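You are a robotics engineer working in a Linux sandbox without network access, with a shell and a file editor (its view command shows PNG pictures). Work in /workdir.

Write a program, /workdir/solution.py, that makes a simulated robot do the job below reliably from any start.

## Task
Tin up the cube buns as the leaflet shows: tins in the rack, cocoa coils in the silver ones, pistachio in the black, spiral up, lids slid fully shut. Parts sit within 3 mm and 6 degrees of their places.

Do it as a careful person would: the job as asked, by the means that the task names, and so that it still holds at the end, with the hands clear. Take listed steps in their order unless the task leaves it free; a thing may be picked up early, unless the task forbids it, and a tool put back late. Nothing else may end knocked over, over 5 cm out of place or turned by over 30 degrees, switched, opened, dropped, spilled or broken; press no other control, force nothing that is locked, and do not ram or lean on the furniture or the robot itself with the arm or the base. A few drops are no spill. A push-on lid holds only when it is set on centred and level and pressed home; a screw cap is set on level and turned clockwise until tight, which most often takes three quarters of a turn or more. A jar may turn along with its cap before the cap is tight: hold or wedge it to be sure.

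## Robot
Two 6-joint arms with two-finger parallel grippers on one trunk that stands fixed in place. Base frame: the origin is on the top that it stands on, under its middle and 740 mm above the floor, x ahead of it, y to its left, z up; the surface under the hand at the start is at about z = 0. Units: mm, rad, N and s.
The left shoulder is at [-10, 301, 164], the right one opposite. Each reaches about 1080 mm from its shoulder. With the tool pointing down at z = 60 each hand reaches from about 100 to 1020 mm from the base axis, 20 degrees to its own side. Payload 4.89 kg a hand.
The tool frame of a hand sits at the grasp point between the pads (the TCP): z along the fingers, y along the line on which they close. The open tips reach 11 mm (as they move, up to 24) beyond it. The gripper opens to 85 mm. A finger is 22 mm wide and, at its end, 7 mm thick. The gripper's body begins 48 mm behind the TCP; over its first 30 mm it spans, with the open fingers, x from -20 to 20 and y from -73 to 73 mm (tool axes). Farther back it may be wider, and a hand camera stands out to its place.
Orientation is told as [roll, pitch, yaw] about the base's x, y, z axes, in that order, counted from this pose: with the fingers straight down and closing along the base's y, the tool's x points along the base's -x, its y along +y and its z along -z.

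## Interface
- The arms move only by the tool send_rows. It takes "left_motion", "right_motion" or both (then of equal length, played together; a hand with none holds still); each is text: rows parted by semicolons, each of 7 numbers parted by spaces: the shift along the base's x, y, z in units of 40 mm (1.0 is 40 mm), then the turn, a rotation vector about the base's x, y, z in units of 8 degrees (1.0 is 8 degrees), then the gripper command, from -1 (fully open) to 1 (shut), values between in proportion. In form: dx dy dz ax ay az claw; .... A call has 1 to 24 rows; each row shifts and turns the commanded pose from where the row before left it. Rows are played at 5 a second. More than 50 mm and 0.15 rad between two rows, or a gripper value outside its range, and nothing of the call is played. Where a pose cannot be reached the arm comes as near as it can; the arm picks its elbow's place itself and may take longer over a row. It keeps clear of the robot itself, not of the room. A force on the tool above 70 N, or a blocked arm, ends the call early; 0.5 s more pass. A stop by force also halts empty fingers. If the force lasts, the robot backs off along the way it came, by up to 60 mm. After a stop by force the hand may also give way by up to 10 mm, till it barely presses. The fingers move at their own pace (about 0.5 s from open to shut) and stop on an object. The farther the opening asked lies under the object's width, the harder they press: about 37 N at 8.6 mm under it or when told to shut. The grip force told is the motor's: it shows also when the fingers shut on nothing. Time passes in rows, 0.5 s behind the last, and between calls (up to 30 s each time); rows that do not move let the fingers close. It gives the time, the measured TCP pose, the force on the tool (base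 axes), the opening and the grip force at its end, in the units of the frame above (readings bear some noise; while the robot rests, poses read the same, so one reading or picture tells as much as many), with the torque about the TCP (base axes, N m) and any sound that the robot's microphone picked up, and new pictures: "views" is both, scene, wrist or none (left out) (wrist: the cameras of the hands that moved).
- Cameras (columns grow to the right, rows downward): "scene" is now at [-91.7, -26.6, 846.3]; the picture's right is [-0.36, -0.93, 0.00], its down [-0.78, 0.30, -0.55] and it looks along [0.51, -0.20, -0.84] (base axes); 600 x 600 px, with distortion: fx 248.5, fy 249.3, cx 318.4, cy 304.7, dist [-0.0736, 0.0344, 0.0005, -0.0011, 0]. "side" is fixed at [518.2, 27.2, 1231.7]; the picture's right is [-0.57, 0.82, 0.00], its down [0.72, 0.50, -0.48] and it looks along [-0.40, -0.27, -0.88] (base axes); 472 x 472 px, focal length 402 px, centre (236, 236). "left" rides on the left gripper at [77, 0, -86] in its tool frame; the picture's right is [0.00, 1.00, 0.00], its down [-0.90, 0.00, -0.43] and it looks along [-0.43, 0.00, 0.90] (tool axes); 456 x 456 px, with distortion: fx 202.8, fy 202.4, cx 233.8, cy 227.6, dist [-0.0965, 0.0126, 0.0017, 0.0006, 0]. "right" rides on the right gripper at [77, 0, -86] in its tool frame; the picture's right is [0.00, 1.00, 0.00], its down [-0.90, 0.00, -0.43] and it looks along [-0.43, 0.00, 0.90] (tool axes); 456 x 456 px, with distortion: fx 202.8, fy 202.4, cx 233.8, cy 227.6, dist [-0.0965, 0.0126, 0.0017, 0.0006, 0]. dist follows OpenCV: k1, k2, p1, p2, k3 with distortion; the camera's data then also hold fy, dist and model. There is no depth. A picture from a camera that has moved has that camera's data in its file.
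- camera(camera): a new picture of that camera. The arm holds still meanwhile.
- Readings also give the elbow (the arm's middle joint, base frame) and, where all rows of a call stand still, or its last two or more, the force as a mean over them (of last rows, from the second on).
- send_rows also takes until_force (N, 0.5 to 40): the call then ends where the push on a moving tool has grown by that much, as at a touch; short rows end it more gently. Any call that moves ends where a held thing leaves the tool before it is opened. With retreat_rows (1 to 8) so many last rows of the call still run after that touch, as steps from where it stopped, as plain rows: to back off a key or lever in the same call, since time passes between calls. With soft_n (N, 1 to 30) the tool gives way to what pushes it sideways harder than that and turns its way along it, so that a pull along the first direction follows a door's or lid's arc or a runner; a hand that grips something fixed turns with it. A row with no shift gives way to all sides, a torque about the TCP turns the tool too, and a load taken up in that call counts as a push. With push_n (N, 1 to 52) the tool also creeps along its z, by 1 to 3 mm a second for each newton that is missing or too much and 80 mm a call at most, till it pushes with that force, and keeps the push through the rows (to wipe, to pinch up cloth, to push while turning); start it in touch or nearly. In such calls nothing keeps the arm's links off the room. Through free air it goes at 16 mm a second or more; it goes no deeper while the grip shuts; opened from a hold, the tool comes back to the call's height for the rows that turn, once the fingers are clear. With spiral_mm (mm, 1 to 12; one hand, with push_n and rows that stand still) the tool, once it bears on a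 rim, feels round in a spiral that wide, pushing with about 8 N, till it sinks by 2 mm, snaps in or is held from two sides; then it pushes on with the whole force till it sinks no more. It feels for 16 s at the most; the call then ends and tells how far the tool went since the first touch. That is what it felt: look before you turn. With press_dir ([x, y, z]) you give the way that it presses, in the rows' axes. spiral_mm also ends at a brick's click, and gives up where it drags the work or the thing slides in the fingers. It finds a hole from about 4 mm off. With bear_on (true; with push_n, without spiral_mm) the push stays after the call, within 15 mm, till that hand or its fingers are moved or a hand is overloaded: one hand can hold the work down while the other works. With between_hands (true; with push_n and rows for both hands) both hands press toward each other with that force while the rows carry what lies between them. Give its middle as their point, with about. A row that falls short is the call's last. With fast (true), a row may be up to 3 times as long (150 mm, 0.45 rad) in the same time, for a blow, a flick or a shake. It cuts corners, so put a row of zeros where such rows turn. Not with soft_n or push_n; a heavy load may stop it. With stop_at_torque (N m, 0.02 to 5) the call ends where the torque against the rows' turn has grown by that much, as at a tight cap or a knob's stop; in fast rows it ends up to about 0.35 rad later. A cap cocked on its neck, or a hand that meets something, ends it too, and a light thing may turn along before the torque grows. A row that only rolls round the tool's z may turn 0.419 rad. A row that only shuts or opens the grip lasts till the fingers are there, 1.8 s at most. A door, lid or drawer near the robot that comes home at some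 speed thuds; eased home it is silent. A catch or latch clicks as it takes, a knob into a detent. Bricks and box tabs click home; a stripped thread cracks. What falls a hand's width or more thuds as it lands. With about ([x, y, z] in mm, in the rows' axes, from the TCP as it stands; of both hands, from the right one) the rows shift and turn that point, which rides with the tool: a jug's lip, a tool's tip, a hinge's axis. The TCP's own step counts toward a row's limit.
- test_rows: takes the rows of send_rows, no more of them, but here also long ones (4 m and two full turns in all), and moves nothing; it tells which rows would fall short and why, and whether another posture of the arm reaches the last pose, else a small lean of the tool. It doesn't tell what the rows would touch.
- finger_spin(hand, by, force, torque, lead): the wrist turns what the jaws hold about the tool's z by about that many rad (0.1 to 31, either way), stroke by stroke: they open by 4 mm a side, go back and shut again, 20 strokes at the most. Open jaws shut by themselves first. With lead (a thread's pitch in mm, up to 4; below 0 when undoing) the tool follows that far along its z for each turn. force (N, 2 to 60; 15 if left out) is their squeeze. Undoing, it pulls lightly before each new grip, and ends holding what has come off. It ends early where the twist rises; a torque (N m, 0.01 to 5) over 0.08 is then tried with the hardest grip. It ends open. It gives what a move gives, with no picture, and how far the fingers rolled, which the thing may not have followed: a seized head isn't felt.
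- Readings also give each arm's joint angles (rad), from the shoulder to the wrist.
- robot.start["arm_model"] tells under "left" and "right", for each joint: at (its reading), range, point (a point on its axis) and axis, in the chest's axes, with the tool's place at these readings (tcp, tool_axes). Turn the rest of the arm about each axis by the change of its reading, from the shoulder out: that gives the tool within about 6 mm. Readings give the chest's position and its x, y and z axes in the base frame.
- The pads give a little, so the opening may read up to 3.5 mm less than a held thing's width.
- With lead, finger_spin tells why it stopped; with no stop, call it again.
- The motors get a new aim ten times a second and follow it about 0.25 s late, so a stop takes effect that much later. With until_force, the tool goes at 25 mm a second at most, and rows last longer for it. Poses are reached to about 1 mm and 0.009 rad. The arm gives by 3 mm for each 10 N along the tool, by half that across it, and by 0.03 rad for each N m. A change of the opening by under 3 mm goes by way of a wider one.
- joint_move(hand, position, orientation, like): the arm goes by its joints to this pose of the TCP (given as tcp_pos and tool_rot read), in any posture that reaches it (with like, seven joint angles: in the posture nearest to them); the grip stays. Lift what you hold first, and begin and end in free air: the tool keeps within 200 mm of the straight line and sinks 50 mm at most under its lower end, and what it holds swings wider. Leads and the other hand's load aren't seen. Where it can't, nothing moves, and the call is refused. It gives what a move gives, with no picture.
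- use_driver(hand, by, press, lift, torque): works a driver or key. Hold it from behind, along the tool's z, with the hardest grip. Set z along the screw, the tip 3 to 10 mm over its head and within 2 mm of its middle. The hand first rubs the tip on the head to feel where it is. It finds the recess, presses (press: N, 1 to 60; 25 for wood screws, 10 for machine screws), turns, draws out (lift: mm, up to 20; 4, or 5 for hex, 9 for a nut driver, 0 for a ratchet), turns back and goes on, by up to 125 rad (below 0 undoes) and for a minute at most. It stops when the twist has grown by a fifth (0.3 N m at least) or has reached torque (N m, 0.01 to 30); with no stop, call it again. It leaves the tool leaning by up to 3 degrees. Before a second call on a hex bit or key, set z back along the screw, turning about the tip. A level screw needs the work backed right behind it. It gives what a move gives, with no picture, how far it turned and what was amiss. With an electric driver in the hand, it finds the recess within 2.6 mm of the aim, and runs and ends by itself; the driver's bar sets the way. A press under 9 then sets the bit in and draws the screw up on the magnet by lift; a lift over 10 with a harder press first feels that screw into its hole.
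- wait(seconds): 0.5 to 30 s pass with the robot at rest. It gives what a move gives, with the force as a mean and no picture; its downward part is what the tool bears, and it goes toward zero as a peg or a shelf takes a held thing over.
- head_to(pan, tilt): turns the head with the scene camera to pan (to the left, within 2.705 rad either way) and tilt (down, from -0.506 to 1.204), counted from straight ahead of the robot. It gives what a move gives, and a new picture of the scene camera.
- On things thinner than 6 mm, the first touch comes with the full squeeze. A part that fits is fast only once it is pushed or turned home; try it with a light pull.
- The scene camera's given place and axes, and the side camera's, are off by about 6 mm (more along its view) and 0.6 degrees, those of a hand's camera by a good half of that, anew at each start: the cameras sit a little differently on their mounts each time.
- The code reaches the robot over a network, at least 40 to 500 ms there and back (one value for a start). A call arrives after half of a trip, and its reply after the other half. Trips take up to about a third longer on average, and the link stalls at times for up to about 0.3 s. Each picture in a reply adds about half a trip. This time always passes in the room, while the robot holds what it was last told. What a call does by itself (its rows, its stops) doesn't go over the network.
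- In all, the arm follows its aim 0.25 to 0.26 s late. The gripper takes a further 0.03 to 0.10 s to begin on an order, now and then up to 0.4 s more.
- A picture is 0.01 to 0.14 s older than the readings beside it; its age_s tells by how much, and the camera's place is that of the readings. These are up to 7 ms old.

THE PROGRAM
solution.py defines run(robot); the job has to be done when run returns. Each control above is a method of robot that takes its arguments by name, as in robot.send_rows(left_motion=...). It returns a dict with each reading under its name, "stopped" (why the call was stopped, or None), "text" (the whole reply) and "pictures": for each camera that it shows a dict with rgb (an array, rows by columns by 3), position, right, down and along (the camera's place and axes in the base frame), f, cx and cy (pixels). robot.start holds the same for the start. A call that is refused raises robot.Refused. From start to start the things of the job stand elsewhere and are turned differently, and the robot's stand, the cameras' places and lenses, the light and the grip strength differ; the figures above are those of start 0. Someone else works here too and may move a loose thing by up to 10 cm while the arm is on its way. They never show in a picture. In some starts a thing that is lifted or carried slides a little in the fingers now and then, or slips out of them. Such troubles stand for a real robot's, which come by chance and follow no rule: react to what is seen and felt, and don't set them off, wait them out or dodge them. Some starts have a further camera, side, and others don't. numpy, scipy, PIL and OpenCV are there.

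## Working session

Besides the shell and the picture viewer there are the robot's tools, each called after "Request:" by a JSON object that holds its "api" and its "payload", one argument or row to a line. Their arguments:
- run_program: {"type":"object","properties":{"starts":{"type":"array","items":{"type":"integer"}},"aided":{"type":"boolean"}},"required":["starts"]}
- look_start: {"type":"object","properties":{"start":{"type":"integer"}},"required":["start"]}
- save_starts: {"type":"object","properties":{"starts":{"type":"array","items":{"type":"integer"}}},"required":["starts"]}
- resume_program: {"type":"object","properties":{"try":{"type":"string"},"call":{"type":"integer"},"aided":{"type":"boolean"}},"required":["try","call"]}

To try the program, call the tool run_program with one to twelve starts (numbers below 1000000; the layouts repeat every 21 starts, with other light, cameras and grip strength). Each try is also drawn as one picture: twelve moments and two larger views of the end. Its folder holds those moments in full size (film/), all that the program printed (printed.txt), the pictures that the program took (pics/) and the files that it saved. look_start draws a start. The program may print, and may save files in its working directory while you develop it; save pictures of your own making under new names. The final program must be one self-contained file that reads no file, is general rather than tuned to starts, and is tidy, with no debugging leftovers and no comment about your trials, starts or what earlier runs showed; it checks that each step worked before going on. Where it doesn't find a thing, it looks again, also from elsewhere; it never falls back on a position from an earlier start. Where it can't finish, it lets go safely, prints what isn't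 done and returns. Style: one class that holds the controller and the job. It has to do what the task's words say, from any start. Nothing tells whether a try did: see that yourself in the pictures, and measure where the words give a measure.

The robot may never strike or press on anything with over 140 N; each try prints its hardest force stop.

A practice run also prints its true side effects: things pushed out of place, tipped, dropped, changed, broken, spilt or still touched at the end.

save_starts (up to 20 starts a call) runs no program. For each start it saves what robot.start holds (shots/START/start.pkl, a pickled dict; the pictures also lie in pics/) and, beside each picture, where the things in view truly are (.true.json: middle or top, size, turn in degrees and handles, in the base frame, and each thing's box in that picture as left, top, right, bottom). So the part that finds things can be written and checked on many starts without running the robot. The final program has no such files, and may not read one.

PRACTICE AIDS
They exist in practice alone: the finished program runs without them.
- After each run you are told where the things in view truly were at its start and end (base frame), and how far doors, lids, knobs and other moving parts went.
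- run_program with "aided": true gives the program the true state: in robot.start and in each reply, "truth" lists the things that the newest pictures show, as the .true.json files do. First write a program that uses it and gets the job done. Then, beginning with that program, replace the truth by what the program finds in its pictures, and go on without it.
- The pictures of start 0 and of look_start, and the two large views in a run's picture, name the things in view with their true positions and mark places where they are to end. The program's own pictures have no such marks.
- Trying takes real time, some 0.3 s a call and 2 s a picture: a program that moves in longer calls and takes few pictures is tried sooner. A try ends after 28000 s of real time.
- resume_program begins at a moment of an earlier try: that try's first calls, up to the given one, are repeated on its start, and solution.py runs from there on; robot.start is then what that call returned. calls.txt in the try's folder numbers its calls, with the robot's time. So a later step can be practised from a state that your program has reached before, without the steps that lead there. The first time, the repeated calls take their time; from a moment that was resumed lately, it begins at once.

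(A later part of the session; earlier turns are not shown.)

```bash
cd /workdir; ls; wc -l buns.py; sed -n 1,420p buns.py
```

```text
__pycache__
aided.py
buns.py
cal.pkl
cal0.npy
cal0r.npy
dev.py
devlib.py
dims.py
ed.py
heldcoils.pkl
insp.pkl
job.py
lay1.png
lay2.png
layouts.py
lg.sh
mont.py
motion.py
off.py
old
pics
res.py
runs
shots
show.py
sight.py
solution.py
spiral_c.npy
spiral_p.npy
start0
t1.py
t10.py
t11.py
t12.py
t13.py
t14.py
t15.py
t16.py
t17.py
t18.py
t19.py
t2.py
t20.py
t3.py
t4.py
t5.py
t6.py
t7.py
t8.py
t9.py
tab.py
v.png
v2.png
v3.png
vis.py
1259 buns.py
"""Tin up the cube buns: four tins into the rack, a dough coil into each, and a lid slid onto each.

All things are found by fitting edge models to the pictures of the hand cameras, which are
calibrated on the rack first. Poses are 4 x 4 matrices in the base frame, in mm; angles are in degrees.
"""
from itertools import product
from types import SimpleNamespace as Record

import cv2
import numpy as np
from scipy.ndimage import maximum_filter, maximum_filter1d, uniform_filter1d
from scipy.spatial.transform import Rotation


def at(x=0.0, y=0.0, z=0.0, yaw=0.0):
    c, s = np.cos(np.radians(yaw)), np.sin(np.radians(yaw))
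    return np.array([[c, -s, 0, x], [s, c, 0, y], [0, 0, 1, z], [0, 0, 0, 1.0]])


def turned(x=0.0, y=0.0, z=0.0):
    pose = np.eye(4)
    pose[:3, :3] = cv2.Rodrigues(np.radians([x, y, z]).astype(float))[0]
    return pose


def at_height(pose, z):
    return at(z=z - pose[2, 3]) @ pose


def apply(pose, points):
    return np.asarray(points) @ pose[:3, :3].T + pose[:3, 3]


def inverse(pose):
    return np.linalg.inv(pose)


def size(vectors):
    return np.linalg.norm(vectors, axis=-1)


def wrap(angle, period=360.0):
    return (angle + period / 2) % period - period / 2


def split(pose):
    """Lean (a level rotation vector) and yaw of a pose."""
    x, y, z = pose[:3, 2]
    towards = np.arctan2(y, x)
    lean = np.degrees(np.arctan2(np.hypot(x, y), z)) * np.array([-np.sin(towards), np.cos(towards), 0])
    flat = turned(*-lean) @ pose
    return lean, np.degrees(np.arctan2(flat[1, 0], flat[0, 0]))


def tilt(pose):
    return np.degrees(np.arccos(np.clip(pose[2, 2], -1, 1)))


def change(start, end):
    """Shift and rotation vector from one pose to another."""
    return end[:3, 3] - start[:3, 3], Rotation.from_matrix(end[:3, :3] @ start[:3, :3].T).as_rotvec(degrees=True)


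def about(point, turn):
    return at(*point) @ turn @ at(*-np.asarray(point))


def corners(*boxes):
    return np.array([corner for box in boxes for corner in product(*zip(*box))], float)


def ring(z, *quadrant, x=0.0, y=0.0):
    """Closed level outline, mirrored from the corners of one quadrant."""
    half = list(quadrant) + [(-a, b) for a, b in quadrant[::-1]]
    return [(x + a, y + b, z) for a, b in half + [(-a, -b) for a, b in half] + half[:1]]


def pieces(step, *lines):
    """Middles and half lengths of the short pieces that make up some polylines."""
    found = []
    for line in map(np.array, lines):
        for a, b in zip(line, line[1:]):
            count = int(round(size(b - a) / step))
            found += [(a + (b - a) * (k + 0.5) / count, (b - a) / count / 2) for k in range(count)]
    return np.array(found).transpose(1, 0, 2)


def walls(inner, outer, low, high, x=0.0, y=0.0):
    sides = ((inner, outer), (-outer, -inner))
    return ([((x + a, y - outer, low), (x + b, y + outer, high)) for a, b in sides]
            + [((x - outer, y + a, low), (x + outer, y + b, high)) for a, b in sides])


# The robot
HANDS = ("left", "right")
SIDE = {"left": 1, "right": -1}
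DOWN = np.diag([-1.0, 1.0, -1.0, 1.0])
UP = np.array([0, 0, 1.0])
OPEN = 85.0
WRIST, WRIST_LINK, WRIST_OFFSET, WRIST_RADIUS = 242.0, 100.0, 133.0, 62.0
SURVEY = ((270, 720, 30), (450, 600, 0), (450, 380, 0), (450, 130, 0), (430, -120, 0), (330, -330, 0), (210, -130, 0), (210, 110, 0))
RACK_VIEWS = ((-90, 40, 90), (90, 40, 90), (60, 9, 0), (-60, 9, 180), (0, -10, 40), (0, -10, 140))
ABOVE_ALL = 310.0

# The things. Sort 0 is silver or cocoa, sort 1 is black or pistachio; the slots take them in turn.
KINDS = ("tin", "coil", "lid")
SLOTS = [at(x, 9, 3) for x in (-132, -44, 44, 132)]
RIM, FLOOR, LID_FOOT, LID_START = 56.0, 4.0, 51.0, -49.0
POURING = 125.0
COIL_RADIUS, COIL_HEIGHT, COIL_SHOULDER, SPIRAL_PITCH, SPIRAL_HEIGHT = 21.2, 27.1, 4.2, 9.3, 26.4
MIDDLE = {"tin": (0, 0, 28), "coil": (0, 0, 13.5), "lid": (0, -4, 4), "rack": (0, 0, 12), "leaflet": (0, 0, 0)}
EDGES = {
    "tin": pieces(9, ring(56.1, (32, 20.3), (27, 27.7)), ring(56.1, (25.5, 23.5), (23.5, 25.5)), ring(5, (24.4, 24.4)),
                  ring(1.5, (27.9, 25.5), (25.5, 27.9)), *([(x, y, 3), (x, y, 51)] for x in (-27, 27) for y in (-27, 27))),
    "lid": pieces(8, ring(6.8, (34.9, 29), y=-2.5), [(-34.9, 26.5, 6.8), (-34.9, 31.8, 9.2), (34.9, 31.8, 9.2), (34.9, 26.5, 6.8)],
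                  *([(x, -31.5, 0), (x, 23, 0)] for x in (-34.8, 34.8)), [(-16, -28.5, 7.6), (16, -28.5, 7.6)],
                  *([(-16, y, 7), (-16, y, 24.7), (16, y, 24.7), (16, y, 7)] for y in (-31.2, -28.7))),
    "rack": pieces(14, ring(3.3, (179.5, 46.5)), *(ring(z, (a, b), (b, a), x=slot[0, 3], y=slot[1, 3]) for slot in SLOTS
                                                   for z, a, b in ((28.3, 31.1, 27), (3.3, 29.15, 26)))),
    "leaflet": pieces(25, ring(0, (210, 148.5), y=148.5)),
}
OPAQUE = {
    "tin": walls(25.8, 27.8, 1, 56) + [((-27, -27, 1), (27, 27, 4)), ((26, -22, 54), (32, 22, 56)), ((-32, -22, 54), (-26, 22, 56))],
    "coil": [((-19, -10, 0), (19, 10, 26)), ((-10, -19, 0), (10, 19, 26)), ((-15, -15, 0), (15, 15, 26))],
    "lid": [((-35, -31.5, 5), (35, 27, 6.8)), ((-16, -31.5, 5), (16, -28.5, 25)),
            ((33, -31.5, 0), (35, 23, 6)), ((-35, -31.5, 0), (-33, 23, 6))],
    "rack": [box for slot in SLOTS for box in walls(29.2, 31.1, 3, 28, *slot[:2, 3])],
}
BULK = {
    "tin": [((-32, -28, 0), (32, 28, 56))],
    "coil": [((-21, -9, 0), (21, 9, 27)), ((-9, -21, 0), (9, 21, 27)), ((-16, -16, 0), (16, 16, 27))],
    "lid": [((-35, -31.5, 0), (35, 31.5, 9)), ((-16, -31.5, 0), (16, -28.5, 25))],
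    "rack": [((-180, -47, 0), (180, 47, 3)), ((-164, -23, 0), (164, 41, 29))],
    "leaflet": [((-210, 0, -150), (210, 297, 0))],
    "pole": [((-50, -48, 0), (48, 48, 55)), ((-110, -27, 92), (73, 27, 112)), ((-60, -25, 0), (15, 25, 500))],
    "base": [((-72, -45, 0), (72, 45, 60)), ((-45, -72, 0), (45, 72, 60)), ((-56, -56, 0), (56, 56, 230))],
}
# The ways in which a thing can lie, the usual one first, each with the turns about the vertical to try.
RESTS = {
    "tin": [(at(), np.arange(0, 180, 7.5)), (turned(x=180), np.arange(0, 180, 7.5)),
            (turned(x=90), np.arange(0, 360, 7.5)), (turned(y=86), np.arange(0, 360, 7.5))],
    "coil": [(at(), [0]), (turned(x=90), np.arange(0, 180, 12))],
    "lid": [(at(), np.arange(0, 360, 7.5)), (turned(x=194), np.arange(0, 360, 7.5)), (turned(x=90), np.arange(0, 360, 7.5))],
    "rack": [(at(), np.arange(-120, -60, 1.5))],
    "leaflet": [(turned(x=63.1), np.arange(-110, -70, 1.0))],
}

# Fitting: the spread allowed along and about three axes, and the score of a believable fit.
FIXED, SLIDING, SHIFTING, FREE = (0,) * 6, (20, 20, 0, 0, 0, 20), (20, 20, 20, 0, 0, 0), (20, 20, 10, 10, 10, 20)
IN_FINGERS, MOUNT_PLAY = (6, 1, 6, 0, 8, 0.5), (3, 3, 6, 0.4, 0.4, 0.4)
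GOOD = 0.62
CELL = 2.5


def edges(kind, eye):
    """Edge pieces of a thing seen from a point in its own frame."""
    if kind != "coil":
        return EDGES[kind]
    spread = np.arccos(min(1, COIL_RADIUS / (size(eye[:2]) + 1e-6)))
    angle = np.arctan2(eye[1], eye[0]) + np.r_[spread, -spread, (np.arange(24) + 0.5) * np.pi / 12]
    flanks, out = np.split(np.stack([np.cos(angle), np.sin(angle), 0 * angle], 1), [2])
    found = [(flank * COIL_RADIUS + UP * z, UP * 3.2) for flank in flanks for z in (7, 13.5, 20) if spread > 0.9]
    for sign, z in ((-1, COIL_SHOULDER), (1, COIL_HEIGHT - COIL_SHOULDER)):
        rise = -np.arctan((out @ eye - COIL_RADIUS) / (eye[2] - z + 1e-6))[:, None]
        middle = out * (COIL_RADIUS - COIL_SHOULDER * (1 - np.cos(rise))) + UP * (z + COIL_SHOULDER * np.sin(rise))
        keep = sign * rise[:, 0] > 0
        found += zip(middle[keep], 2.7 * np.cross(UP, out)[keep])
    return np.array(found).transpose(1, 0, 2)


def grounded(kind, pose):
    """The pose, raised or lowered till the thing touches the table."""
    return pose if kind == "leaflet" else at(z=-apply(pose, corners(*BULK[kind]))[:, 2].min()) @ pose


def centre(thing):
    return apply(thing.pose, MIDDLE[thing.kind])


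def tip_reach(gap):
    return np.interp(gap, [0, 15, 34, 43, 56, 70, 85], [24, 24.6, 23.1, 22.3, 19.9, 16, 10.9])


def finger_boxes(gap):
    """What hides the view of a hand's camera, in the tool frame."""
    tip = tip_reach(gap)
    return [((-22, -75, -75), (22, 75, -54))] + [
        np.sort([(-wide, side * (gap / 2 + inner), tip - far), (wide, side * (gap / 2 + outer), tip - near)], axis=0)
        for side in (-1, 1) for near, far, wide, inner, outer in ((-1, 38, 11.5, 0.5, 9), (20, 55, 13, 6, 19), (48, 75, 19, 4, 34))]


def hand_points(gap):
    """Points on the outside of the fingers, the gripper and its camera, in the tool frame."""
    tip = tip_reach(gap)
    fingers = [(x * wide, y * (gap / 2 + thick), tip - back) for x in (-1, 0, 1) for y in (-1, 1)
               for back, wide, thick in ((0, 11, 0), (0, 11, 8), (18, 11, 10), (34, 11, 17), (46, 18, 31), (70, 20, 33))]
    body = [(x, y, z) for x, y, _ in ring(0, (42, 17), (17, 42))[1:] for z in (-75, -130, -190)]
    return np.r_[fingers, body, corners(((60, -25, -115), (100, 25, -72)))]


class Baker:
    """Moves the arms, finds the things and does the job. A step that fails raises RuntimeError."""

    def __init__(self, robot):
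        self.robot = robot
        self.read = robot.start
        chest = np.array(robot.start["chest position"][:2])
        self.base = {hand: chest + robot.start["arm_model"][hand]["point"][0][:2] for hand in HANDS}
        self.aim = {hand: self.tool(hand) for hand in HANDS}
        self.gap = {hand: OPEN for hand in HANDS}
        self.parked = {hand: False for hand in HANDS}
        self.rig = {hand: inverse(self.frame(robot.start["pictures"][hand])) @ self.tool(hand) for hand in HANDS}
        self.mount = {hand: at() for hand in HANDS}
        self.sharpness = {hand: 0.55 for hand in HANDS}
        self.hand = HANDS[0]
        self.things = [Record(kind="pole", pose=at(), slot=None)] + [Record(kind="base", pose=at(*self.base[h]), slot=None) for h in HANDS]
        self.rack = None
        self.rack_score = 0.5
        self.rack_lost = False
        self.askew = set()
        self.searches = dict.fromkeys(KINDS, 0)
        self.spots = []
        self.spoiled = []
        self.safe_x = 400.0

    # ---------------------------------------------------------------- Moving

    def tool(self, hand):
        pose = at(*self.read[hand + "_tcp_pos"])
        pose[:3, :3] = Rotation.from_euler("xyz", self.read[hand + "_tool_rot"]).as_matrix()
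        return pose @ DOWN

    def width(self):
        return self.read[self.hand + "_gripper_width"]

    def bearing(self, hand, pose):
        """Direction of the arm and distance of its wrist from its base."""
        x, y = apply(pose, (0, 0, -WRIST))[:2] - self.base[hand]
        radius = np.hypot(x, y)
        return np.degrees(np.arctan2(y, x) + SIDE[hand] * np.arcsin(min(1, WRIST_OFFSET / radius))), radius

    def roll(self, hand, pose):
        return wrap(split(pose @ DOWN)[1] - self.bearing(hand, pose)[0])

    def posed(self, place, lean=(0, 0, 0), roll=0.0):
        pose = at(*place) @ turned(*lean)
        return pose @ at(yaw=self.bearing(self.hand, pose @ DOWN)[0] + roll) @ DOWN

    def rows(self, path, step, turn):
        rows, claw = [], 1 - 2 * self.gap[self.hand] / OPEN
        for start, end in zip([self.aim[self.hand]] + path, path):
            shift, spin = change(start, end)
            count = int(max(1, np.ceil(size(shift) / step), np.ceil(size(spin) / turn)))
            rows += [" ".join(f"{value:.5f}" for value in (*shift / count / 40, *spin / count / 8, claw))] * count
        return rows

    def follow(self, *path, gap=None, step=48.0, rest=0, **guard):
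        """Move the working hand through the poses; returns why the move ended early, if it did."""
        hand, path = self.hand, list(path) or [self.aim[self.hand]]
        if gap is not None:
            self.gap[hand] = float(np.clip(gap, 0, OPEN))
        rows = self.rows(path + path[-1:] * rest, step, 8.3)
        self.parked[hand] = False
        for first in range(0, len(rows), 24):
            self.read = self.robot.send_rows(**{hand + "_motion": ";".join(rows[first:first + 24])}, **guard)
            why = self.read["stopped"] or next((key for key in self.read if "out of reach" in key), None)
            if why or "push_n" in guard:
                self.aim[hand] = self.tool(hand)
                return why
        shift, spin = change(path[-1], self.tool(hand))
        trust = 1.0 if size(shift) > 12 else 0.25
        self.aim[hand] = at(*shift * trust) @ about(path[-1][:3, 3], turned(*spin * trust)) @ path[-1]
        return "the hand fell short" if size(shift) > 12 else None

    def go(self, *path, **how):
        why = self.follow(*path, **how)
        if why:
            raise RuntimeError(why)

    def shift(self, x=0.0, y=0.0, z=0.0, **how):
        return self.follow(at(x, y, z) @ self.aim[self.hand], **how)

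    def settle(self, goal, within=0.8):
        """Bring the measured pose, not just the aim, to the goal; a touch ends it."""
        why = self.follow(goal, until_force=7)
        for _ in range(4):
            miss = change(self.tool(self.hand), goal)[0]
            if why or size(miss) < within:
                break
            why = self.shift(*0.7 * miss, until_force=7)
        return why

    def track(self, start, end):
        """Way-points in the plane that bend round the arms' bases and the camera's pole."""
        along = np.linspace(0, size(end - start), int(size(end - start) / 10) + 2)
        points = np.linspace(start, end, len(along))
        for middle, radius in [(self.base[h], 300 if h == self.hand else 220) for h in HANDS] + [(np.zeros(2), 190)]:
            far = size(points - middle) + 1e-6
            wanted = np.minimum(radius, np.minimum(far[0] + along, far[-1] + along[-1] - along))
            points = middle + (points - middle) * (np.maximum(far, wanted) / far)[:, None]
        return points

    def route(self, goal, height, start=None):
        """Poses up to the height, across in front of the leaflets and down to the goal."""
        hand = self.hand
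        start = self.aim[hand] if start is None else start
        first, last = (at_height(pose, max(height, pose[2, 3])) for pose in (start, goal))
        a, b = (at(x=min(0, self.safe_x - pose[0, 3]) * (pose[2, 3] < ABOVE_ALL - 10)) @ pose for pose in (first, last))
        path = [first, a]
        if size(change(first, last)[0]) < 130 and size(change(first, last)[1]) < 20:
            path = [first]
        else:
            points = self.track(a[:2, 3], b[:2, 3])
            along = np.r_[0, np.cumsum(size(np.diff(points, axis=0)) + 1e-6)]
            leans, rolls = [split(pose @ DOWN)[0] for pose in (a, b)], [self.roll(hand, pose) for pose in (a, b)]
            swing = np.hypot(rolls[1] - rolls[0] + self.bearing(hand, b)[0] - self.bearing(hand, a)[0], size(leans[1] - leans[0]))
            for t in np.linspace(0, 1, int(max(along[-1] / 44, swing / 7.5)) + 2)[1:]:
                place = [np.interp(t * along[-1], along, points[:, k]) for k in (0, 1)] + [a[2, 3] + t * (b[2, 3] - a[2, 3])]
                path.append(self.posed(place, leans[0] + t * (leans[1] - leans[0]), rolls[0] + t * (rolls[1] - rolls[0])))
        path += [last, goal]
        return [pose for pose, before in zip(path, [start] + path) if not np.allclose(pose, before, atol=1e-3)] or [goal]

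    def travel(self, goal, height=0.0, **how):
        """Go to a pose in free air; where the arm cuts a bend short, go on from there."""
        for _ in range(3):
            why = self.follow(*self.route(goal, height), **how)
            if not why or self.read["stopped"]:
                break
        if why:
            raise RuntimeError(why)

    def reachable(self, goal, height=0.0):
        """Whether the robot says that it can get to a pose, with some play there and at the height over it."""
        top = at_height(goal, max(height, goal[2, 3]))
        path = self.route(top, height)
        path = [path[i] for i in np.unique(np.linspace(0, len(path) - 1, 15).round().astype(int))]
        path += [at(x, y, z) @ pose for pose, z in ((top, 4), (goal, -4)) for x, y in ((8, 0), (0, 8), (-8, 0), (0, -8))]
        try:
            return "fall short" not in self.robot.test_rows(**{self.hand + "_motion": ";".join(self.rows(path, 4000, 180))})["text"]
        except self.robot.Refused:
            return False

    def swung(self, angle):
        return self.posed((*self.base[self.hand] + 380 * at(yaw=SIDE[self.hand] * angle)[:2, 0], ABOVE_ALL + 20))

    def use(self, hand):
        """Swing the other arm round to the back and this one to the front."""
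        self.hand = other = HANDS[hand == "left"]
        if not self.parked[other]:
            x, y = self.aim[other][:2, 3] - self.base[other]
            angle = np.clip(np.degrees(np.arctan2(SIDE[other] * y, x)), -40, 146)
            self.travel(self.swung(angle), 110, gap=OPEN)
            self.go(*map(self.swung, np.linspace(angle, 146, int((146 - angle) / 7) + 2)[1:]))
            self.parked[other] = True
        self.hand = hand
        if self.parked[hand]:
            self.go(*map(self.swung, np.linspace(146, 0, 22)[1:]))

    # ---------------------------------------------------------------- Seeing

    def frame(self, picture):
        frame = at(*picture["position"])
        frame[:3, :3] = Rotation.from_matrix(np.transpose([picture[axis] for axis in ("right", "down", "along")])).as_matrix()
        return frame

    def look(self):
        """A view from the working hand's camera."""
        picture = self.robot.camera(camera=self.hand)["pictures"][self.hand]
        frame, image = self.frame(picture), cv2.GaussianBlur(np.ascontiguousarray(picture["rgb"]), (0, 0), 0.6)
        view = Record(hand=self.hand, frame=frame, tool=frame @ self.rig[self.hand], image=image, fingers=finger_boxes(self.width()),
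                      focal=np.array([picture["f"], picture["fy"]]), centre=np.array([picture["cx"], picture["cy"]]),
                      dist=picture["dist"], table=np.median(image[:240:4, ::4], (0, 1)) + 4,
                      clear=np.pad(np.ones(np.subtract(image.shape[:2], 10), np.uint8), 5))
        for box in view.fingers:
            cv2.fillConvexPoly(view.clear, cv2.convexHull(self.pixels(view, apply(view.tool, corners(box))).round().astype(np.int32)), 0)
        return view

    def camera(self, view):
        return view.frame @ self.mount[view.hand]

    def eye(self, view):
        return self.camera(view)[:3, 3]

    def pixels(self, view, points):
        local = apply(inverse(self.camera(view)).astype(points.dtype), points)
        x, y = (np.clip(local[..., k] / np.maximum(local[..., 2], 1), -3, 3) for k in (0, 1))
        k1, k2, p1, p2 = map(float, view.dist[:4])
        square = np.minimum(x * x + y * y, 3)
        scale = 1 + square * (k1 + square * k2) + 2 * (p1 * y + p2 * x)
        return np.stack([x * scale + p2 * square, y * scale + p1 * square], -1) * view.focal + view.centre

    def sample(self, picture, pixels):
        flat = pixels.reshape(-1, pixels.shape[-2], 2).astype(np.float32)
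        return cv2.remap(picture, flat, None, cv2.INTER_LINEAR).reshape(pixels.shape[:-1] + picture.shape[2:])

    def unhidden(self, eye, points, pose, boxes):
        """Which points can be seen from the eye past the boxes of a thing in this pose."""
        back, boxes = inverse(pose), np.reshape(boxes, (-1, 2, 3))
        start = apply(back, points)[:, None]
        ray = apply(back, eye) - start + 1e-9
        a, b = (boxes[:, 0] + 0.3 - start) / ray, (boxes[:, 1] - 0.3 - start) / ray
        return ~(np.maximum(np.minimum(a, b).max(-1), 0) < np.minimum(np.maximum(a, b).min(-1), 1)).any(1)

    def shows(self, view, points, thing):
        """Which of a thing's points a view shows."""
        pixels = self.pixels(view, points)
        keep = ((pixels > 5) & (pixels < np.subtract(view.image.shape[1::-1], 6))).all(1)
        near = [t for t in self.things if t is not thing and t.kind in OPAQUE
                and size((t.pose - thing.pose)[:2, 3]) < (220 if "rack" in (t.kind, thing.kind) else 110)]
        if thing.kind in OPAQUE and thing.kind != "coil":
            near.append(thing)
        for pose, boxes in [(view.tool, view.fingers)] + [(t.pose, OPAQUE[t.kind]) for t in near]:
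            if keep.any():
                keep[keep] = self.unhidden(self.eye(view), points[keep], pose, boxes)
        return keep

    def visible(self, thing, view):
        """The edge pieces of a thing that a view shows, in the base frame."""
        middle, half = edges(thing.kind, apply(inverse(thing.pose), self.eye(view)))
        middle, half = apply(thing.pose, middle), half @ thing.pose[:3, :3].T
```

```bash
cd /workdir; sed -n 420,850p buns.py
```

```text
        middle, half = apply(thing.pose, middle), half @ thing.pose[:3, :3].T
        keep = self.shows(view, middle, thing) & (size(self.pixels(view, middle + half) - self.pixels(view, middle - half)) > 1.5)
        return middle[keep], half[keep]

    def contrasts(self, view, middle, half, reach, by_hue):
        """Offsets and strengths of the picture's edges across some edge pieces, and the pixels that they move for each mm."""
        line = self.pixels(view, middle[:, None] + half[:, None] * np.linspace(-0.8, 0.8, 5)[:, None])
        across = (line[:, -1] - line[:, 0])[:, ::-1] * (1, -1)
        across /= size(across)[:, None]
        slope = np.einsum("nij,nj->ni", self.pixels(view, middle[:, None] + np.eye(3)) - line[:, 2:3], across)
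        count = int(reach * size(slope).max() / 0.7) + 7
        steps = np.arange(-count, count + 1) * 0.7
        colour = self.sample(view.image, line[:, :, None] + across[:, None, None] * steps[:, None]).mean(1, dtype=np.float32)
        rise, around = np.gradient(colour, 0.7, axis=1), uniform_filter1d(colour, 7, axis=1) + 1
        if by_hue:
            rise = 1.7 * rise - around * ((rise * around).sum(2) / size(around) ** 2)[..., None]
        rise = size(rise)
        floor = 0.05 * (size(around) + 30) + 0.25 * maximum_filter1d(rise, 9, axis=1)
        left, here, right = rise[:, :-2], rise[:, 1:-1], rise[:, 2:]
        strength = ((here > left) & (here >= right)) * here ** 2 / (here ** 2 + floor[:, 1:-1] ** 2)
        offset = steps[1:-1] + 0.35 * (right - left) / np.maximum(2 * here - left - right, 1e-6)
        best = np.argsort(-strength * np.exp(-(steps[1:-1] / steps[-1]) ** 2), axis=1)[:, :7]
        return np.take_along_axis(offset, best, 1), np.take_along_axis(strength, best, 1), slope

    def fit(self, group, views, play, reach=3.0, axes=at(), mount_play=FIXED):
        """Move a group of things as a whole till its edges lie on those in the views; returns how well they do.

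        The edges may be off by the reach at first. With some play in the mounts, the cameras are calibrated too."""
        spread, total = np.array(play + mount_play * 2, float), np.zeros(18)
        for width in np.geomspace(reach, 1.0, 3):
            pivot = at(*centre(group[0]) - axes[:3, 3]) @ axes
            rows = []
            for view in views:
                middle, half = np.concatenate([self.visible(thing, view) for thing in group], axis=1)
                if len(middle) > 3:
                    offset, strength, slope = self.contrasts(view, middle, half, 2 * width, group[0].kind == "coil")
                    effect = np.zeros((len(middle), 3, 6))
                    for column, frame, sign in ((0, pivot, 1), (1 + HANDS.index(view.hand), self.camera(view), -1)):
                        local = sign * slope @ frame[:3, :3]
                        effect[:, column] = np.c_[local, np.radians(np.cross(apply(inverse(frame), middle), local))]
                    rows.append((offset, strength, size(slope), effect.reshape(-1, 18) * spread,
                                 np.full(len(middle), self.sharpness[view.hand])))
            if not rows:
                return 0.0
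            offset, strength, scale, effect, usual = map(np.concatenate, zip(*rows))
            step = np.zeros(18)
            for share in np.geomspace(0.7, 0.2, 8):
                blur = np.hypot(0.6, scale * width * share)
                match = strength * np.exp(-0.5 * ((offset - (effect @ step)[:, None]) / blur[:, None]) ** 2)
                weight = match.sum(1) / (match.sum(1) + 0.2) / (2 * blur) ** 2
                target = (match * offset).sum(1) / (match.sum(1) + 1e-9)
                step = np.linalg.solve(effect.T * weight @ effect + np.eye(18), effect.T @ (weight * target) - total)
            total += step
            move, *mounts = (at(*twist[:3]) @ turned(*twist[3:]) for twist in (step * spread).reshape(3, 6))
            for thing in group:
                thing.pose = pivot @ move @ inverse(pivot) @ thing.pose
            for hand, mount in zip(HANDS, mounts):
                self.mount[hand] = self.mount[hand] @ mount
        return match.max(1).sum() / (usual.sum() + 3)

    def fit_best(self, part, guesses, views, play, **how):
        """Fit a part from each guess and keep the best result; the first guess is favoured a little."""
        results = []
        for part.pose in guesses:
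            results.append((self.fit([part], views, play, **how) + 0.03 * (not results), part.pose))
        score, part.pose = max(results, key=lambda result: result[0])
        return score

    def spiral(self, pose, view, span=6):
        """How clearly a view shows a spiral on top of a coil in this pose, and how far off its middle is."""
        x, y = np.mgrid[-16:16.1:0.5, -16:16.1:0.5]
        wave = (np.exp(1j * (2 * np.pi * np.hypot(x, y) / SPIRAL_PITCH + np.arctan2(y, x))) * (np.hypot(x, y) < 16)).astype(np.complex64)
        x, y = np.mgrid[-16 - span:16.1 + span:0.5, -16 - span:16.1 + span:0.5]
        pixels = self.pixels(view, apply(pose, np.dstack([x, y, 0 * x + SPIRAL_HEIGHT])))
        top = np.log(self.sample(view.image, pixels).sum(2, dtype=np.float32) + 20)
        top = np.clip(top - cv2.GaussianBlur(top, (0, 0), 7), -0.3, 0.3)
        real, imaginary, power = (cv2.matchTemplate(a, b.copy(), cv2.TM_CCORR)
                                  for a, b in ((top, wave.real), (top, wave.imag), (top * top + 0.001, abs(wave))))
        match = np.dstack([real, imaginary]) / np.sqrt(power * abs(wave).sum() / 2)[..., None]
        match = cv2.resize(match, None, fx=5, fy=5, interpolation=cv2.INTER_CUBIC) @ (1, 1j)
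        peak = np.unravel_index(abs(match).argmax(), match.shape)
        eccentric = 0.45 * np.exp(1j * (np.angle(match[peak]) - 0.45))
        return abs(match[peak]), np.array(peak) / 10 - 0.2 - span - (eccentric.real, eccentric.imag)

    def spirals(self, coil, pose, views):
        """The spiral's clearness and offset in each view that faces the coil's top."""
        top = apply(pose, [(0, 0, SPIRAL_HEIGHT)])
        return [self.spiral(pose, view) for view in views
                if (self.eye(view) - top[0]) @ pose[:3, 2] > 0.25 * size(self.eye(view) - top[0]) and self.shows(view, top, coil)[0]]

    def orient(self, coil, views):
        """Turn a coil's pose so that its top is where the views show the spiral, or away from a plain end."""
        ends = [coil.pose, coil.pose @ about(MIDDLE["coil"], turned(x=180))]
        seen = [self.spirals(coil, pose, views) for pose in ends]
        end = int(np.argmax([max([clear for clear, _ in found], default=0.45) for found in seen]))
        coil.pose = ends[end]
        offsets = [offset for clear, offset in seen[end] if clear > 0.55]
        if offsets:
            x, y = np.degrees(np.mean(offsets, 0) / (SPIRAL_HEIGHT - MIDDLE["coil"][2]))
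            coil.pose = coil.pose @ about(MIDDLE["coil"], turned(-y, x))

    def locate(self, part, views, guesses=None):
        """Fit a loose part freely; one that is nearly level, or nearly on the table, is taken to be so."""
        self.fit_best(part, guesses or [part.pose], views, FREE, reach=4)
        if part.kind == "coil":
            self.orient(part, views)
        if tilt(part.pose) < (7 if part.kind == "coil" else 2.5):
            part.pose = about(centre(part), turned(*-split(part.pose)[0])) @ part.pose
            if abs(part.pose[2, 3]) < 2:
                part.pose = at_height(part.pose, 0)
                return self.fit([part], views, SLIDING, 2)
        return self.fit([part], views, SHIFTING, 2)

    def tint(self, part, views):
        """The colour of a part's top against that of the table, as logarithms of red, green and blue."""
        spread, z = (4.0, RIM + 1) if part.kind == "tin" else (2.0, 20)
        points = apply(part.pose, [(x * spread, y * spread, z) for x, y in product(range(-5, 6), repeat=2)])
        colours = [np.log((self.sample(view.image, self.pixels(view, points)) + 4.0) / view.table)[self.shows(view, points, part)]
                   for view in views]
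        return np.median(np.concatenate(colours + [np.zeros((1, 3))]), axis=0)

    def level_edges(self, views, z, low, shape):
        """Directions of the edges that the views agree on in a level plane, as doubled angles, and how well it was seen."""
        grid = np.dstack([*(np.indices(shape) * CELL + low[:, None, None]), np.full(shape, z)]).astype(np.float32)
        field, count = np.zeros(shape + (2,), np.float32), np.full(shape, 0.25, np.float32)
        for view in views:
            eye = self.eye(view)
            span = 1.45 * (eye[2] - z)
            box = tuple(slice(*np.clip((eye[k] - low[k] + (-span, span)) / CELL, 0, shape[k]).astype(int)) for k in (0, 1))
            if min(grid[box].shape[:2]) > 3:
                pixels = self.pixels(view, grid[box])
                flat = self.sample(view.image, pixels).astype(np.float32)
                a, b = (cv2.Sobel(flat, -1, k, 1 - k, scale=0.125) for k in (0, 1))
                aa, bb, ab, light = (np.einsum("ijk,ijk->ij", *pair) for pair in ((a, a), (b, b), (a, b), (flat, flat)))
                weight = self.sample(view.clear, pixels) * np.clip(2.5 - 2.5 * size(grid[box][..., :2] - eye[:2]) / span, 0, 1)
                field[box] += np.dstack([bb - aa, -2 * ab]) * (weight / (aa + bb + (0.06 * (np.sqrt(light) + 30)) ** 2))[..., None]
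                count[box] += weight
        return cv2.GaussianBlur(field / count[..., None], (0, 0), 0.7).transpose(2, 0, 1).copy(), count

    def candidates(self, kind, rests, views, low, high, count):
        """For each way to lie, the poses between two corners in which a thing's top edges fit the views best."""
        margin = 90 if kind in ("rack", "leaflet") else 25
        low, inner = np.array(low, float), (np.subtract(high, low) / CELL).astype(int)
        planes, found = {}, []
        for rest, yaws in rests:
            eye = apply(inverse(rest), (0.1, 0.1, 900))
            middle, half = edges(kind, eye)
            keep = self.unhidden(eye, middle, at(), OPAQUE.get(kind, []) * (kind != "coil"))
            middle, half = apply(rest, middle), half @ rest[:3, :3].T
            keep &= (abs(half[:, 2]) < 0.5 * size(half)) & (middle[:, 2] < 150)
            middle, half, levels = middle[keep], half[keep], (middle[keep, 2] / 4).round() * 4
            for z in set(levels) - set(planes):
                planes[z] = self.level_edges(views, z, low - margin * CELL, tuple(inner + 2 * margin))[0]
            best, turn = np.full(inner, -1, np.float32), np.zeros(inner)
            for yaw in yaws:
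                score = np.zeros(inner, np.float32)
                cells = (apply(at(yaw=yaw), middle)[:, :2] / CELL).round().astype(int) + margin
                for (i, j), z, angle in zip(cells, levels, 2 * (np.arctan2(half[:, 1], half[:, 0]) + np.radians(yaw))):
                    for plane, share in zip(planes[z], (np.cos(angle), np.sin(angle))):
                        cv2.scaleAdd(plane[i:i + inner[0], j:j + inner[1]], share / len(middle), score, score)
                turn[score > best] = yaw
                best = np.maximum(best, score)
            peaks = sorted(map(tuple, np.argwhere((best == maximum_filter(best, 15)) & (best > 0.1))), key=lambda peak: -best[peak])
            poses = (at(*low + np.multiply(peak, CELL), yaw=turn[peak]) @ rest for peak in peaks[:40])
            found += [pose for pose in poses if kind not in KINDS or self.vacant(kind, pose)][:count]
        return found

    # ---------------------------------------------------------------- Knowing where things are

    def parts(self, kind):
        return [thing for thing in self.things if thing.kind == kind]

    def filling(self, kind, slot):
        return next((part for part in self.parts(kind) if part.slot == slot), None)

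    def forget(self, part):
        self.things = [thing for thing in self.things if thing is not part]

    def room(self, points, skip=()):
        """Distances from the points to the nearest thing but those skipped; negative inside one."""
        boxes = [(t.pose, *box) for t in self.things if not any(t is s for s in skip) for box in BULK[t.kind]]
        poses, low, high = map(np.array, zip(*boxes))
        local = (np.asarray(points) - poses[:, None, :3, 3]) @ poses[:, :3, :3]
        out = np.maximum(low[:, None] - local, local - high[:, None])
        return (size(np.maximum(out, 0)) + np.minimum(out.max(2), 0)).min(0)

    def vacant(self, kind, pose):
        """Whether a part could lie like this without being inside something known."""
        return self.room(apply(pose, 0.7 * corners(*BULK[kind]) + 0.3 * np.array(MIDDLE[kind]))).min() > 0 \
            and self.room([apply(pose, MIDDLE[kind])])[0] > 0

    def nearest(self, views, point, count=6):
        return sorted(views, key=lambda view: size((self.eye(view) - point)[:2]))[:count]

    def look_from(self, poses, height=0.0, count=None):
        """Views from those of the poses that the working hand can get to."""
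        views = []
        for pose in poses:
            if len(views) != count and np.isfinite(self.strain(self.hand, pose, OPEN, (), 12)) and self.reachable(pose, height):
                self.travel(pose, height, gap=OPEN)
                views.append(self.look())
        return views

    def look_round(self, point, height, offsets, count):
        """Views with a point at these offsets from the hand, which is turned as little as need be."""
        roll = self.roll(self.hand, self.aim[self.hand])
        rolls = sorted((roll, 0, 60, -60, 130, -130), key=lambda other: abs(other - roll))
        turns = [self.aim[self.hand]] if tilt(self.aim[self.hand] @ DOWN) < 20 else []
        poses = []
        for turn, (x, y) in product(turns + [self.posed((*point[:2], height), roll=roll) for roll in rolls], offsets):
            ahead = at(*point[:2], height, split(turn @ DOWN)[1]) @ at(x, y)
            poses.append(at(*ahead[:3, 3] - turn[:3, 3]) @ turn)
        return self.look_from(poses, min(height, 140), count)

    def survey(self, hand, shift=0.0):
        self.use(hand)
        return self.look_from([at(x - shift, SIDE[hand] * (y - shift), ABOVE_ALL, SIDE[hand] * yaw) @ DOWN for x, y, yaw in SURVEY], ABOVE_ALL)

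    def find_leaflets(self, views):
        """Leaflets stand at the back, at this station and the next ones; low moves keep in front of them."""
        found = [Record(kind="leaflet", pose=pose, slot=None)
                 for pose in self.candidates("leaflet", RESTS["leaflet"], views, (380, -1100), (640, 1100), 20)]
        scores = [self.fit([leaflet], self.nearest(views, centre(leaflet), 8), SLIDING, 16) for leaflet in found]
        for score, leaflet in sorted(zip(scores, found), key=lambda pair: -pair[0]):
            if score > GOOD and all(size(centre(leaflet) - centre(other)) > 400 for other in self.parts("leaflet")):
                self.things.append(leaflet)
        if self.parts("leaflet"):
            self.safe_x = min(440, *(apply(t.pose, (x, 0, 0))[0] - 30 for t in self.parts("leaflet") for x in (-210, 210)))

    def assembly(self):
        return [self.rack] + [thing for thing in self.things if thing.slot is not None]

    def move_rack(self, pose):
        move = pose @ inverse(self.rack.pose)
        for thing in self.assembly():
            thing.pose = move @ thing.pose

    def find_rack(self, views):
        """Search the views for the rack and what is in it; returns whether it was found."""
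        results = []
        for pose in self.candidates("rack", RESTS["rack"], views, (40, -560), (450, 560), 4):
            if not self.rack:
                self.rack = Record(kind="rack", pose=pose, slot=None)
                self.things.append(self.rack)
            self.move_rack(pose)
            results.append((self.fit(self.assembly(), self.nearest(views, centre(self.rack)), SLIDING, 6), self.rack.pose))
        score, pose = max(results, key=lambda result: result[0], default=(0, None))
        if results:
            self.move_rack(pose)
        return score > 0.5

    def follow_rack(self, views, within=0.0):
        """Update the rack's place if it has shifted by more than so much; returns whether it is still about there."""
        if sum(len(self.visible(thing, view)[0]) for thing in self.assembly() for view in views) < 40:
            return True
        before = self.rack.pose
        score = self.fit(self.assembly(), views, (3, 3, 0, 0, 0, 1), 4)
        if score < self.rack_score or max(size(((self.rack.pose - before) @ slot)[:3, 3]) for slot in SLOTS) < within:
            self.move_rack(before)
        self.rack_lost = score < self.rack_score
        return not self.rack_lost

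    def look_at_rack(self, count=None):
        return self.look_from([self.rack.pose @ at(x, y, 140, yaw) @ DOWN for x, y, yaw in RACK_VIEWS], 140, count)

    def regain_rack(self):
        """Find the rack anew; if it had not moved after all, ask less of its looks from now on."""
        before = self.rack.pose
        if not self.find_rack(self.survey(self.hand)):
            self.move_rack(before)
        self.follow_rack(self.look_at_rack(3))
        if size(change(before, self.rack.pose)[0]) < 3:
            self.rack_score *= 0.8
        self.rack_lost = False

    def find_spots(self, views):
        """Bare places on the table where a part can be put down."""
        low = np.array([60.0, -520.0])
        field, seen = self.level_edges(views, 0, low, (160, 416))
        clutter = cv2.dilate(cv2.blur(np.hypot(*field), (5, 5)) + (seen < 1), cv2.getStructuringElement(cv2.MORPH_ELLIPSE, (45, 45)))
        for cell in sorted(product(range(24, 140, 6), range(24, 396, 6)), key=lambda cell: clutter[cell]):
            spot = low + np.multiply(cell, CELL)
            if clutter[cell] < 0.25 and all(size(spot - other) > 70 for other in self.spots):
                self.spots.append(spot)

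    def discover(self, kind, views, low, high, rests, guesses=()):
        """Add the missing parts of a kind that the views show between two corners or near some guessed poses."""
        found = []
        for pose in self.candidates(kind, rests, views, low, high, 9 - len(self.parts(kind))) + list(guesses):
            part = Record(kind=kind, pose=pose, slot=None, sort=None)
            near = self.nearest(views, centre(part))
            part.score = self.locate(part, near)
            part.evidence = (part.score - 0.5) * sum(len(self.visible(part, view)[0]) for view in near)
            red, green, blue = self.tint(part, near)
            part.light = (red + green + blue) / 3
            if kind == "coil":
                part.sort = int(green > red)
            if part.score > GOOD and (kind != "coil" or 0.12 < green - red and blue < green or -0.6 < green - red < -0.22):
                found.append(part)
        found = [part for part in found if not any(other.evidence > part.evidence and self.overlap(part, other) for other in found)]
        new, missing = [], [sort for sort in (0, 1) for _ in range(2 - sum(part.sort == sort for part in self.parts(kind)))]
        for part in sorted(found, key=lambda part: -part.score):
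            others = self.parts(kind)
            if len(others) < 4 and not any(self.overlap(part, other) for other in others) \
                    and (part.sort is None or sum(other.sort == part.sort for other in others) < 2):
                self.things.append(part)
                new.append(part)
        if kind == "tin":
            for sort, tin in zip(missing, sorted(new, key=lambda tin: -tin.light)):
                tin.sort = sort if len(new) == len(missing) else int(tin.light < -1.1)

    def overlap(self, part, other):
        return size((centre(part) - centre(other)) * (1, 1, 0.5)) < 28

    def rests(self, kind, *heights):
        return [(at(z=z) @ grounded(kind, about(MIDDLE[kind], turn)), yaws) for z in heights for turn, yaws in RESTS[kind]]

    def rack_guesses(self, kind, point):
        """Poses in which a tin or a lid that fell near a point may lie in or on its slot."""
        guesses = []
        for slot in self.open_slots(kind):
            seat = self.seat(kind, slot)
            if size(seat[:2, 3] - point[:2]) < 110 and kind == "tin":
                guesses += [seat, seat @ at(z=25)]
            elif size(seat[:2, 3] - point[:2]) < 110 and kind == "lid":
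                guesses += [seat @ at(0, y, z) for y, z in product(range(0, 60, 6), (0, 5))]
        return guesses

    def seek(self, kind, point):
        """Look for a part that isn't where it was: nearby first, then on and in the rack, then all over the table."""
        def missing():
            return len(self.parts(kind)) + len(self.askew) * (kind == "coil") < 4

        self.read = self.robot.wait(seconds=1)
        views = self.look_round(point, 180, ((0, 0), (120, 0), (50, 100), (50, -100)), 4)
        if not self.follow_rack(views, 1):
            self.regain_rack()
        self.discover(kind, views, point[:2] - 220, point[:2] + 220, self.rests(kind, 2), self.rack_guesses(kind, point))
        tins = sorted((tin for tin in self.parts("tin") if tin.slot is not None), key=lambda tin: size(centre(tin) - point))
        for tin in tins if kind == "coil" else ():
            if missing() and tin.slot not in self.askew and not self.filling("lid", tin.slot):
                self.bed(tin.slot)
        if missing():
            self.discover(kind, views, point[:2] - 150, point[:2] + 150, self.rests(kind, 12, 28, 42, 58))
        for hand in (self.hand, HANDS[self.hand == "left"]):
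            if missing():
                self.discover(kind, self.survey(hand, 50), (-60, -850), (680, 850), self.rests(kind, 2))

    def explore(self):
        """Find the rack, calibrate the cameras on it, and find everything else."""
        far, close = [], []
        for hand in HANDS:
            far += self.survey(hand)
            self.find_leaflets(far)
            if not close and not self.find_rack(far):
                far += self.survey(hand, 50)
                if not self.find_rack(far):
                    raise RuntimeError("the rack was not found")
            close += self.look_at_rack()
            for reach in (7, 2):
                self.fit([self.rack], far + close, SLIDING, reach, mount_play=MOUNT_PLAY)
            self.sharpness[hand] *= np.clip(self.fit([self.rack], [v for v in far + close if v.hand == hand], FIXED, 1), 0.6, 1.3)
        for kind in KINDS:
            self.discover(kind, far, (-60, -850), (680, 850), self.rests(kind, 2 * (kind == "coil"))[:1])
        self.find_spots(far)
        self.spots += [centre(part)[:2] for kind in KINDS for part in self.parts(kind) if abs(part.pose[2, 3]) < 1]

    # ---------------------------------------------------------------- Planning

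    def grips(self, part):
        """Ways to hold an upright part: the tool's pose on it, the openings round it and a cost."""
        if part.kind == "tin":
            holds = [(0, 32, (0, 180), 70, 56, 0), (0, 34, (90, 270), 76, 64, 70), (-27, 36, (0, 180), 16, 2, 60), (27, 36, (0, 180), 16, 2, 60)]
        elif part.kind == "coil":
            holds = [(0, 17, range(0, 360, 30), 58, 42, 0)]
        else:
            holds = [(-30, 9.5, (0, 180), 18, 3, 0), (0, 1.5, (90, 270), 80, 70, 50)]
        grips = []
        for (y, tips, yaws, wide, width, cost), lean in product(holds, (0, -15, 15, -30, 30, -45, 45)):
            sine, cosine, tip = np.sin(np.radians(lean)), np.cos(np.radians(lean)), tip_reach(width)
            extra = abs(lean) * (part.kind == "coil")
            z = tips - extra / 6 + tip * cosine + 11 * abs(sine)
            grips += [Record(pose=at(0, y, z, yaw) @ at(x=0.6 * tip * sine) @ DOWN @ turned(y=lean), wide=wide, width=width, play=2.5,
                             cost=cost + abs(lean) + extra) for yaw in yaws if width > 2 or abs(lean) < 40]
        return grips

    def strain(self, hand, pose, gap, skip, least=0.0):
        """Cost of a tool pose by reach, wrist roll and room; infinite where it won't do."""
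        (bearing, radius), roll = self.bearing(hand, pose), abs(self.roll(hand, pose))
        if not 150 < radius < 905 or roll > 168:
            return np.inf
        across = at(yaw=bearing)[:3, 1]
        link = np.cross(pose[:3, 2], across)
        wrist = apply(pose, (0, 0, -WRIST))
        joint = wrist - WRIST_LINK * link / size(link)
        points = np.r_[apply(pose, hand_points(gap)), [wrist, joint, joint + SIDE[hand] * WRIST_OFFSET * across]]
        bulge = np.r_[np.zeros(len(points) - 3), [WRIST_RADIUS] * 3]
        room = (self.room(points, skip) - bulge).min()
        if room < least or (points[:, 2] - 1.6 * bulge).min() < 1:
            return np.inf
        failures = sum(h == hand and size((old - pose)[:2, 3]) < 20 and abs(old - pose)[:3, :3].max() < 0.2 for h, old in self.spoiled)
        return (max(0, 290 - radius) / 3 + max(0, radius - 840) / 3 + max(0, roll - 110) / 4 + roll / 40
                + 4 * max(0, 8 - room) + 0.6 * max(0, 30 - room) + 40 * failures)

    def seat(self, kind, slot):
        """Pose in which a part arrives at a slot."""
        if kind == "tin":
            return self.rack.pose @ SLOTS[slot]
        return self.filling("tin", slot).pose @ (at(z=RIM - 15) if kind == "coil" else at(0, LID_START, LID_FOOT))

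    def plans(self, part, grips, goals, known):
        """Ways for either hand to carry a part to one of the goals: (pose, slot, turn in the slot, cost)."""
        plans = []
        for hand, grip in product(HANDS, grips):
            pick = part.pose @ grip.pose
            cost = grip.cost + self.strain(hand, pick, grip.wide, [part]) + 25 * (hand != self.hand)
            for goal, slot, spin, extra in goals if np.isfinite(cost) else ():
                place = goal @ at(yaw=spin) @ grip.pose
                key = hand, (place.round(1) + 0.0).tobytes()
                if key not in known:
                    skip = [part] + [thing for thing in self.things if slot is not None and thing.slot == slot]
                    known[key] = self.strain(hand, place, grip.width + 8, skip)
                if np.isfinite(known[key]):
                    plans.append(Record(part=part, hand=hand, grip=grip, pick=pick, place=place, goal=goal, slot=slot, spin=spin,
                                        cost=cost + known[key] + extra, held=inverse(grip.pose)))
        return plans

    def direct_plans(self, part, known):
        spins = {"tin": (0, 180), "coil": range(0, 360, 30), "lid": (0,)}[part.kind]
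        return self.plans(part, self.grips(part), [(self.seat(part.kind, slot), slot, spin, 0) for slot in self.open_slots(part.kind)
                                                   if part.sort in (None, slot % 2) for spin in spins], known)
```

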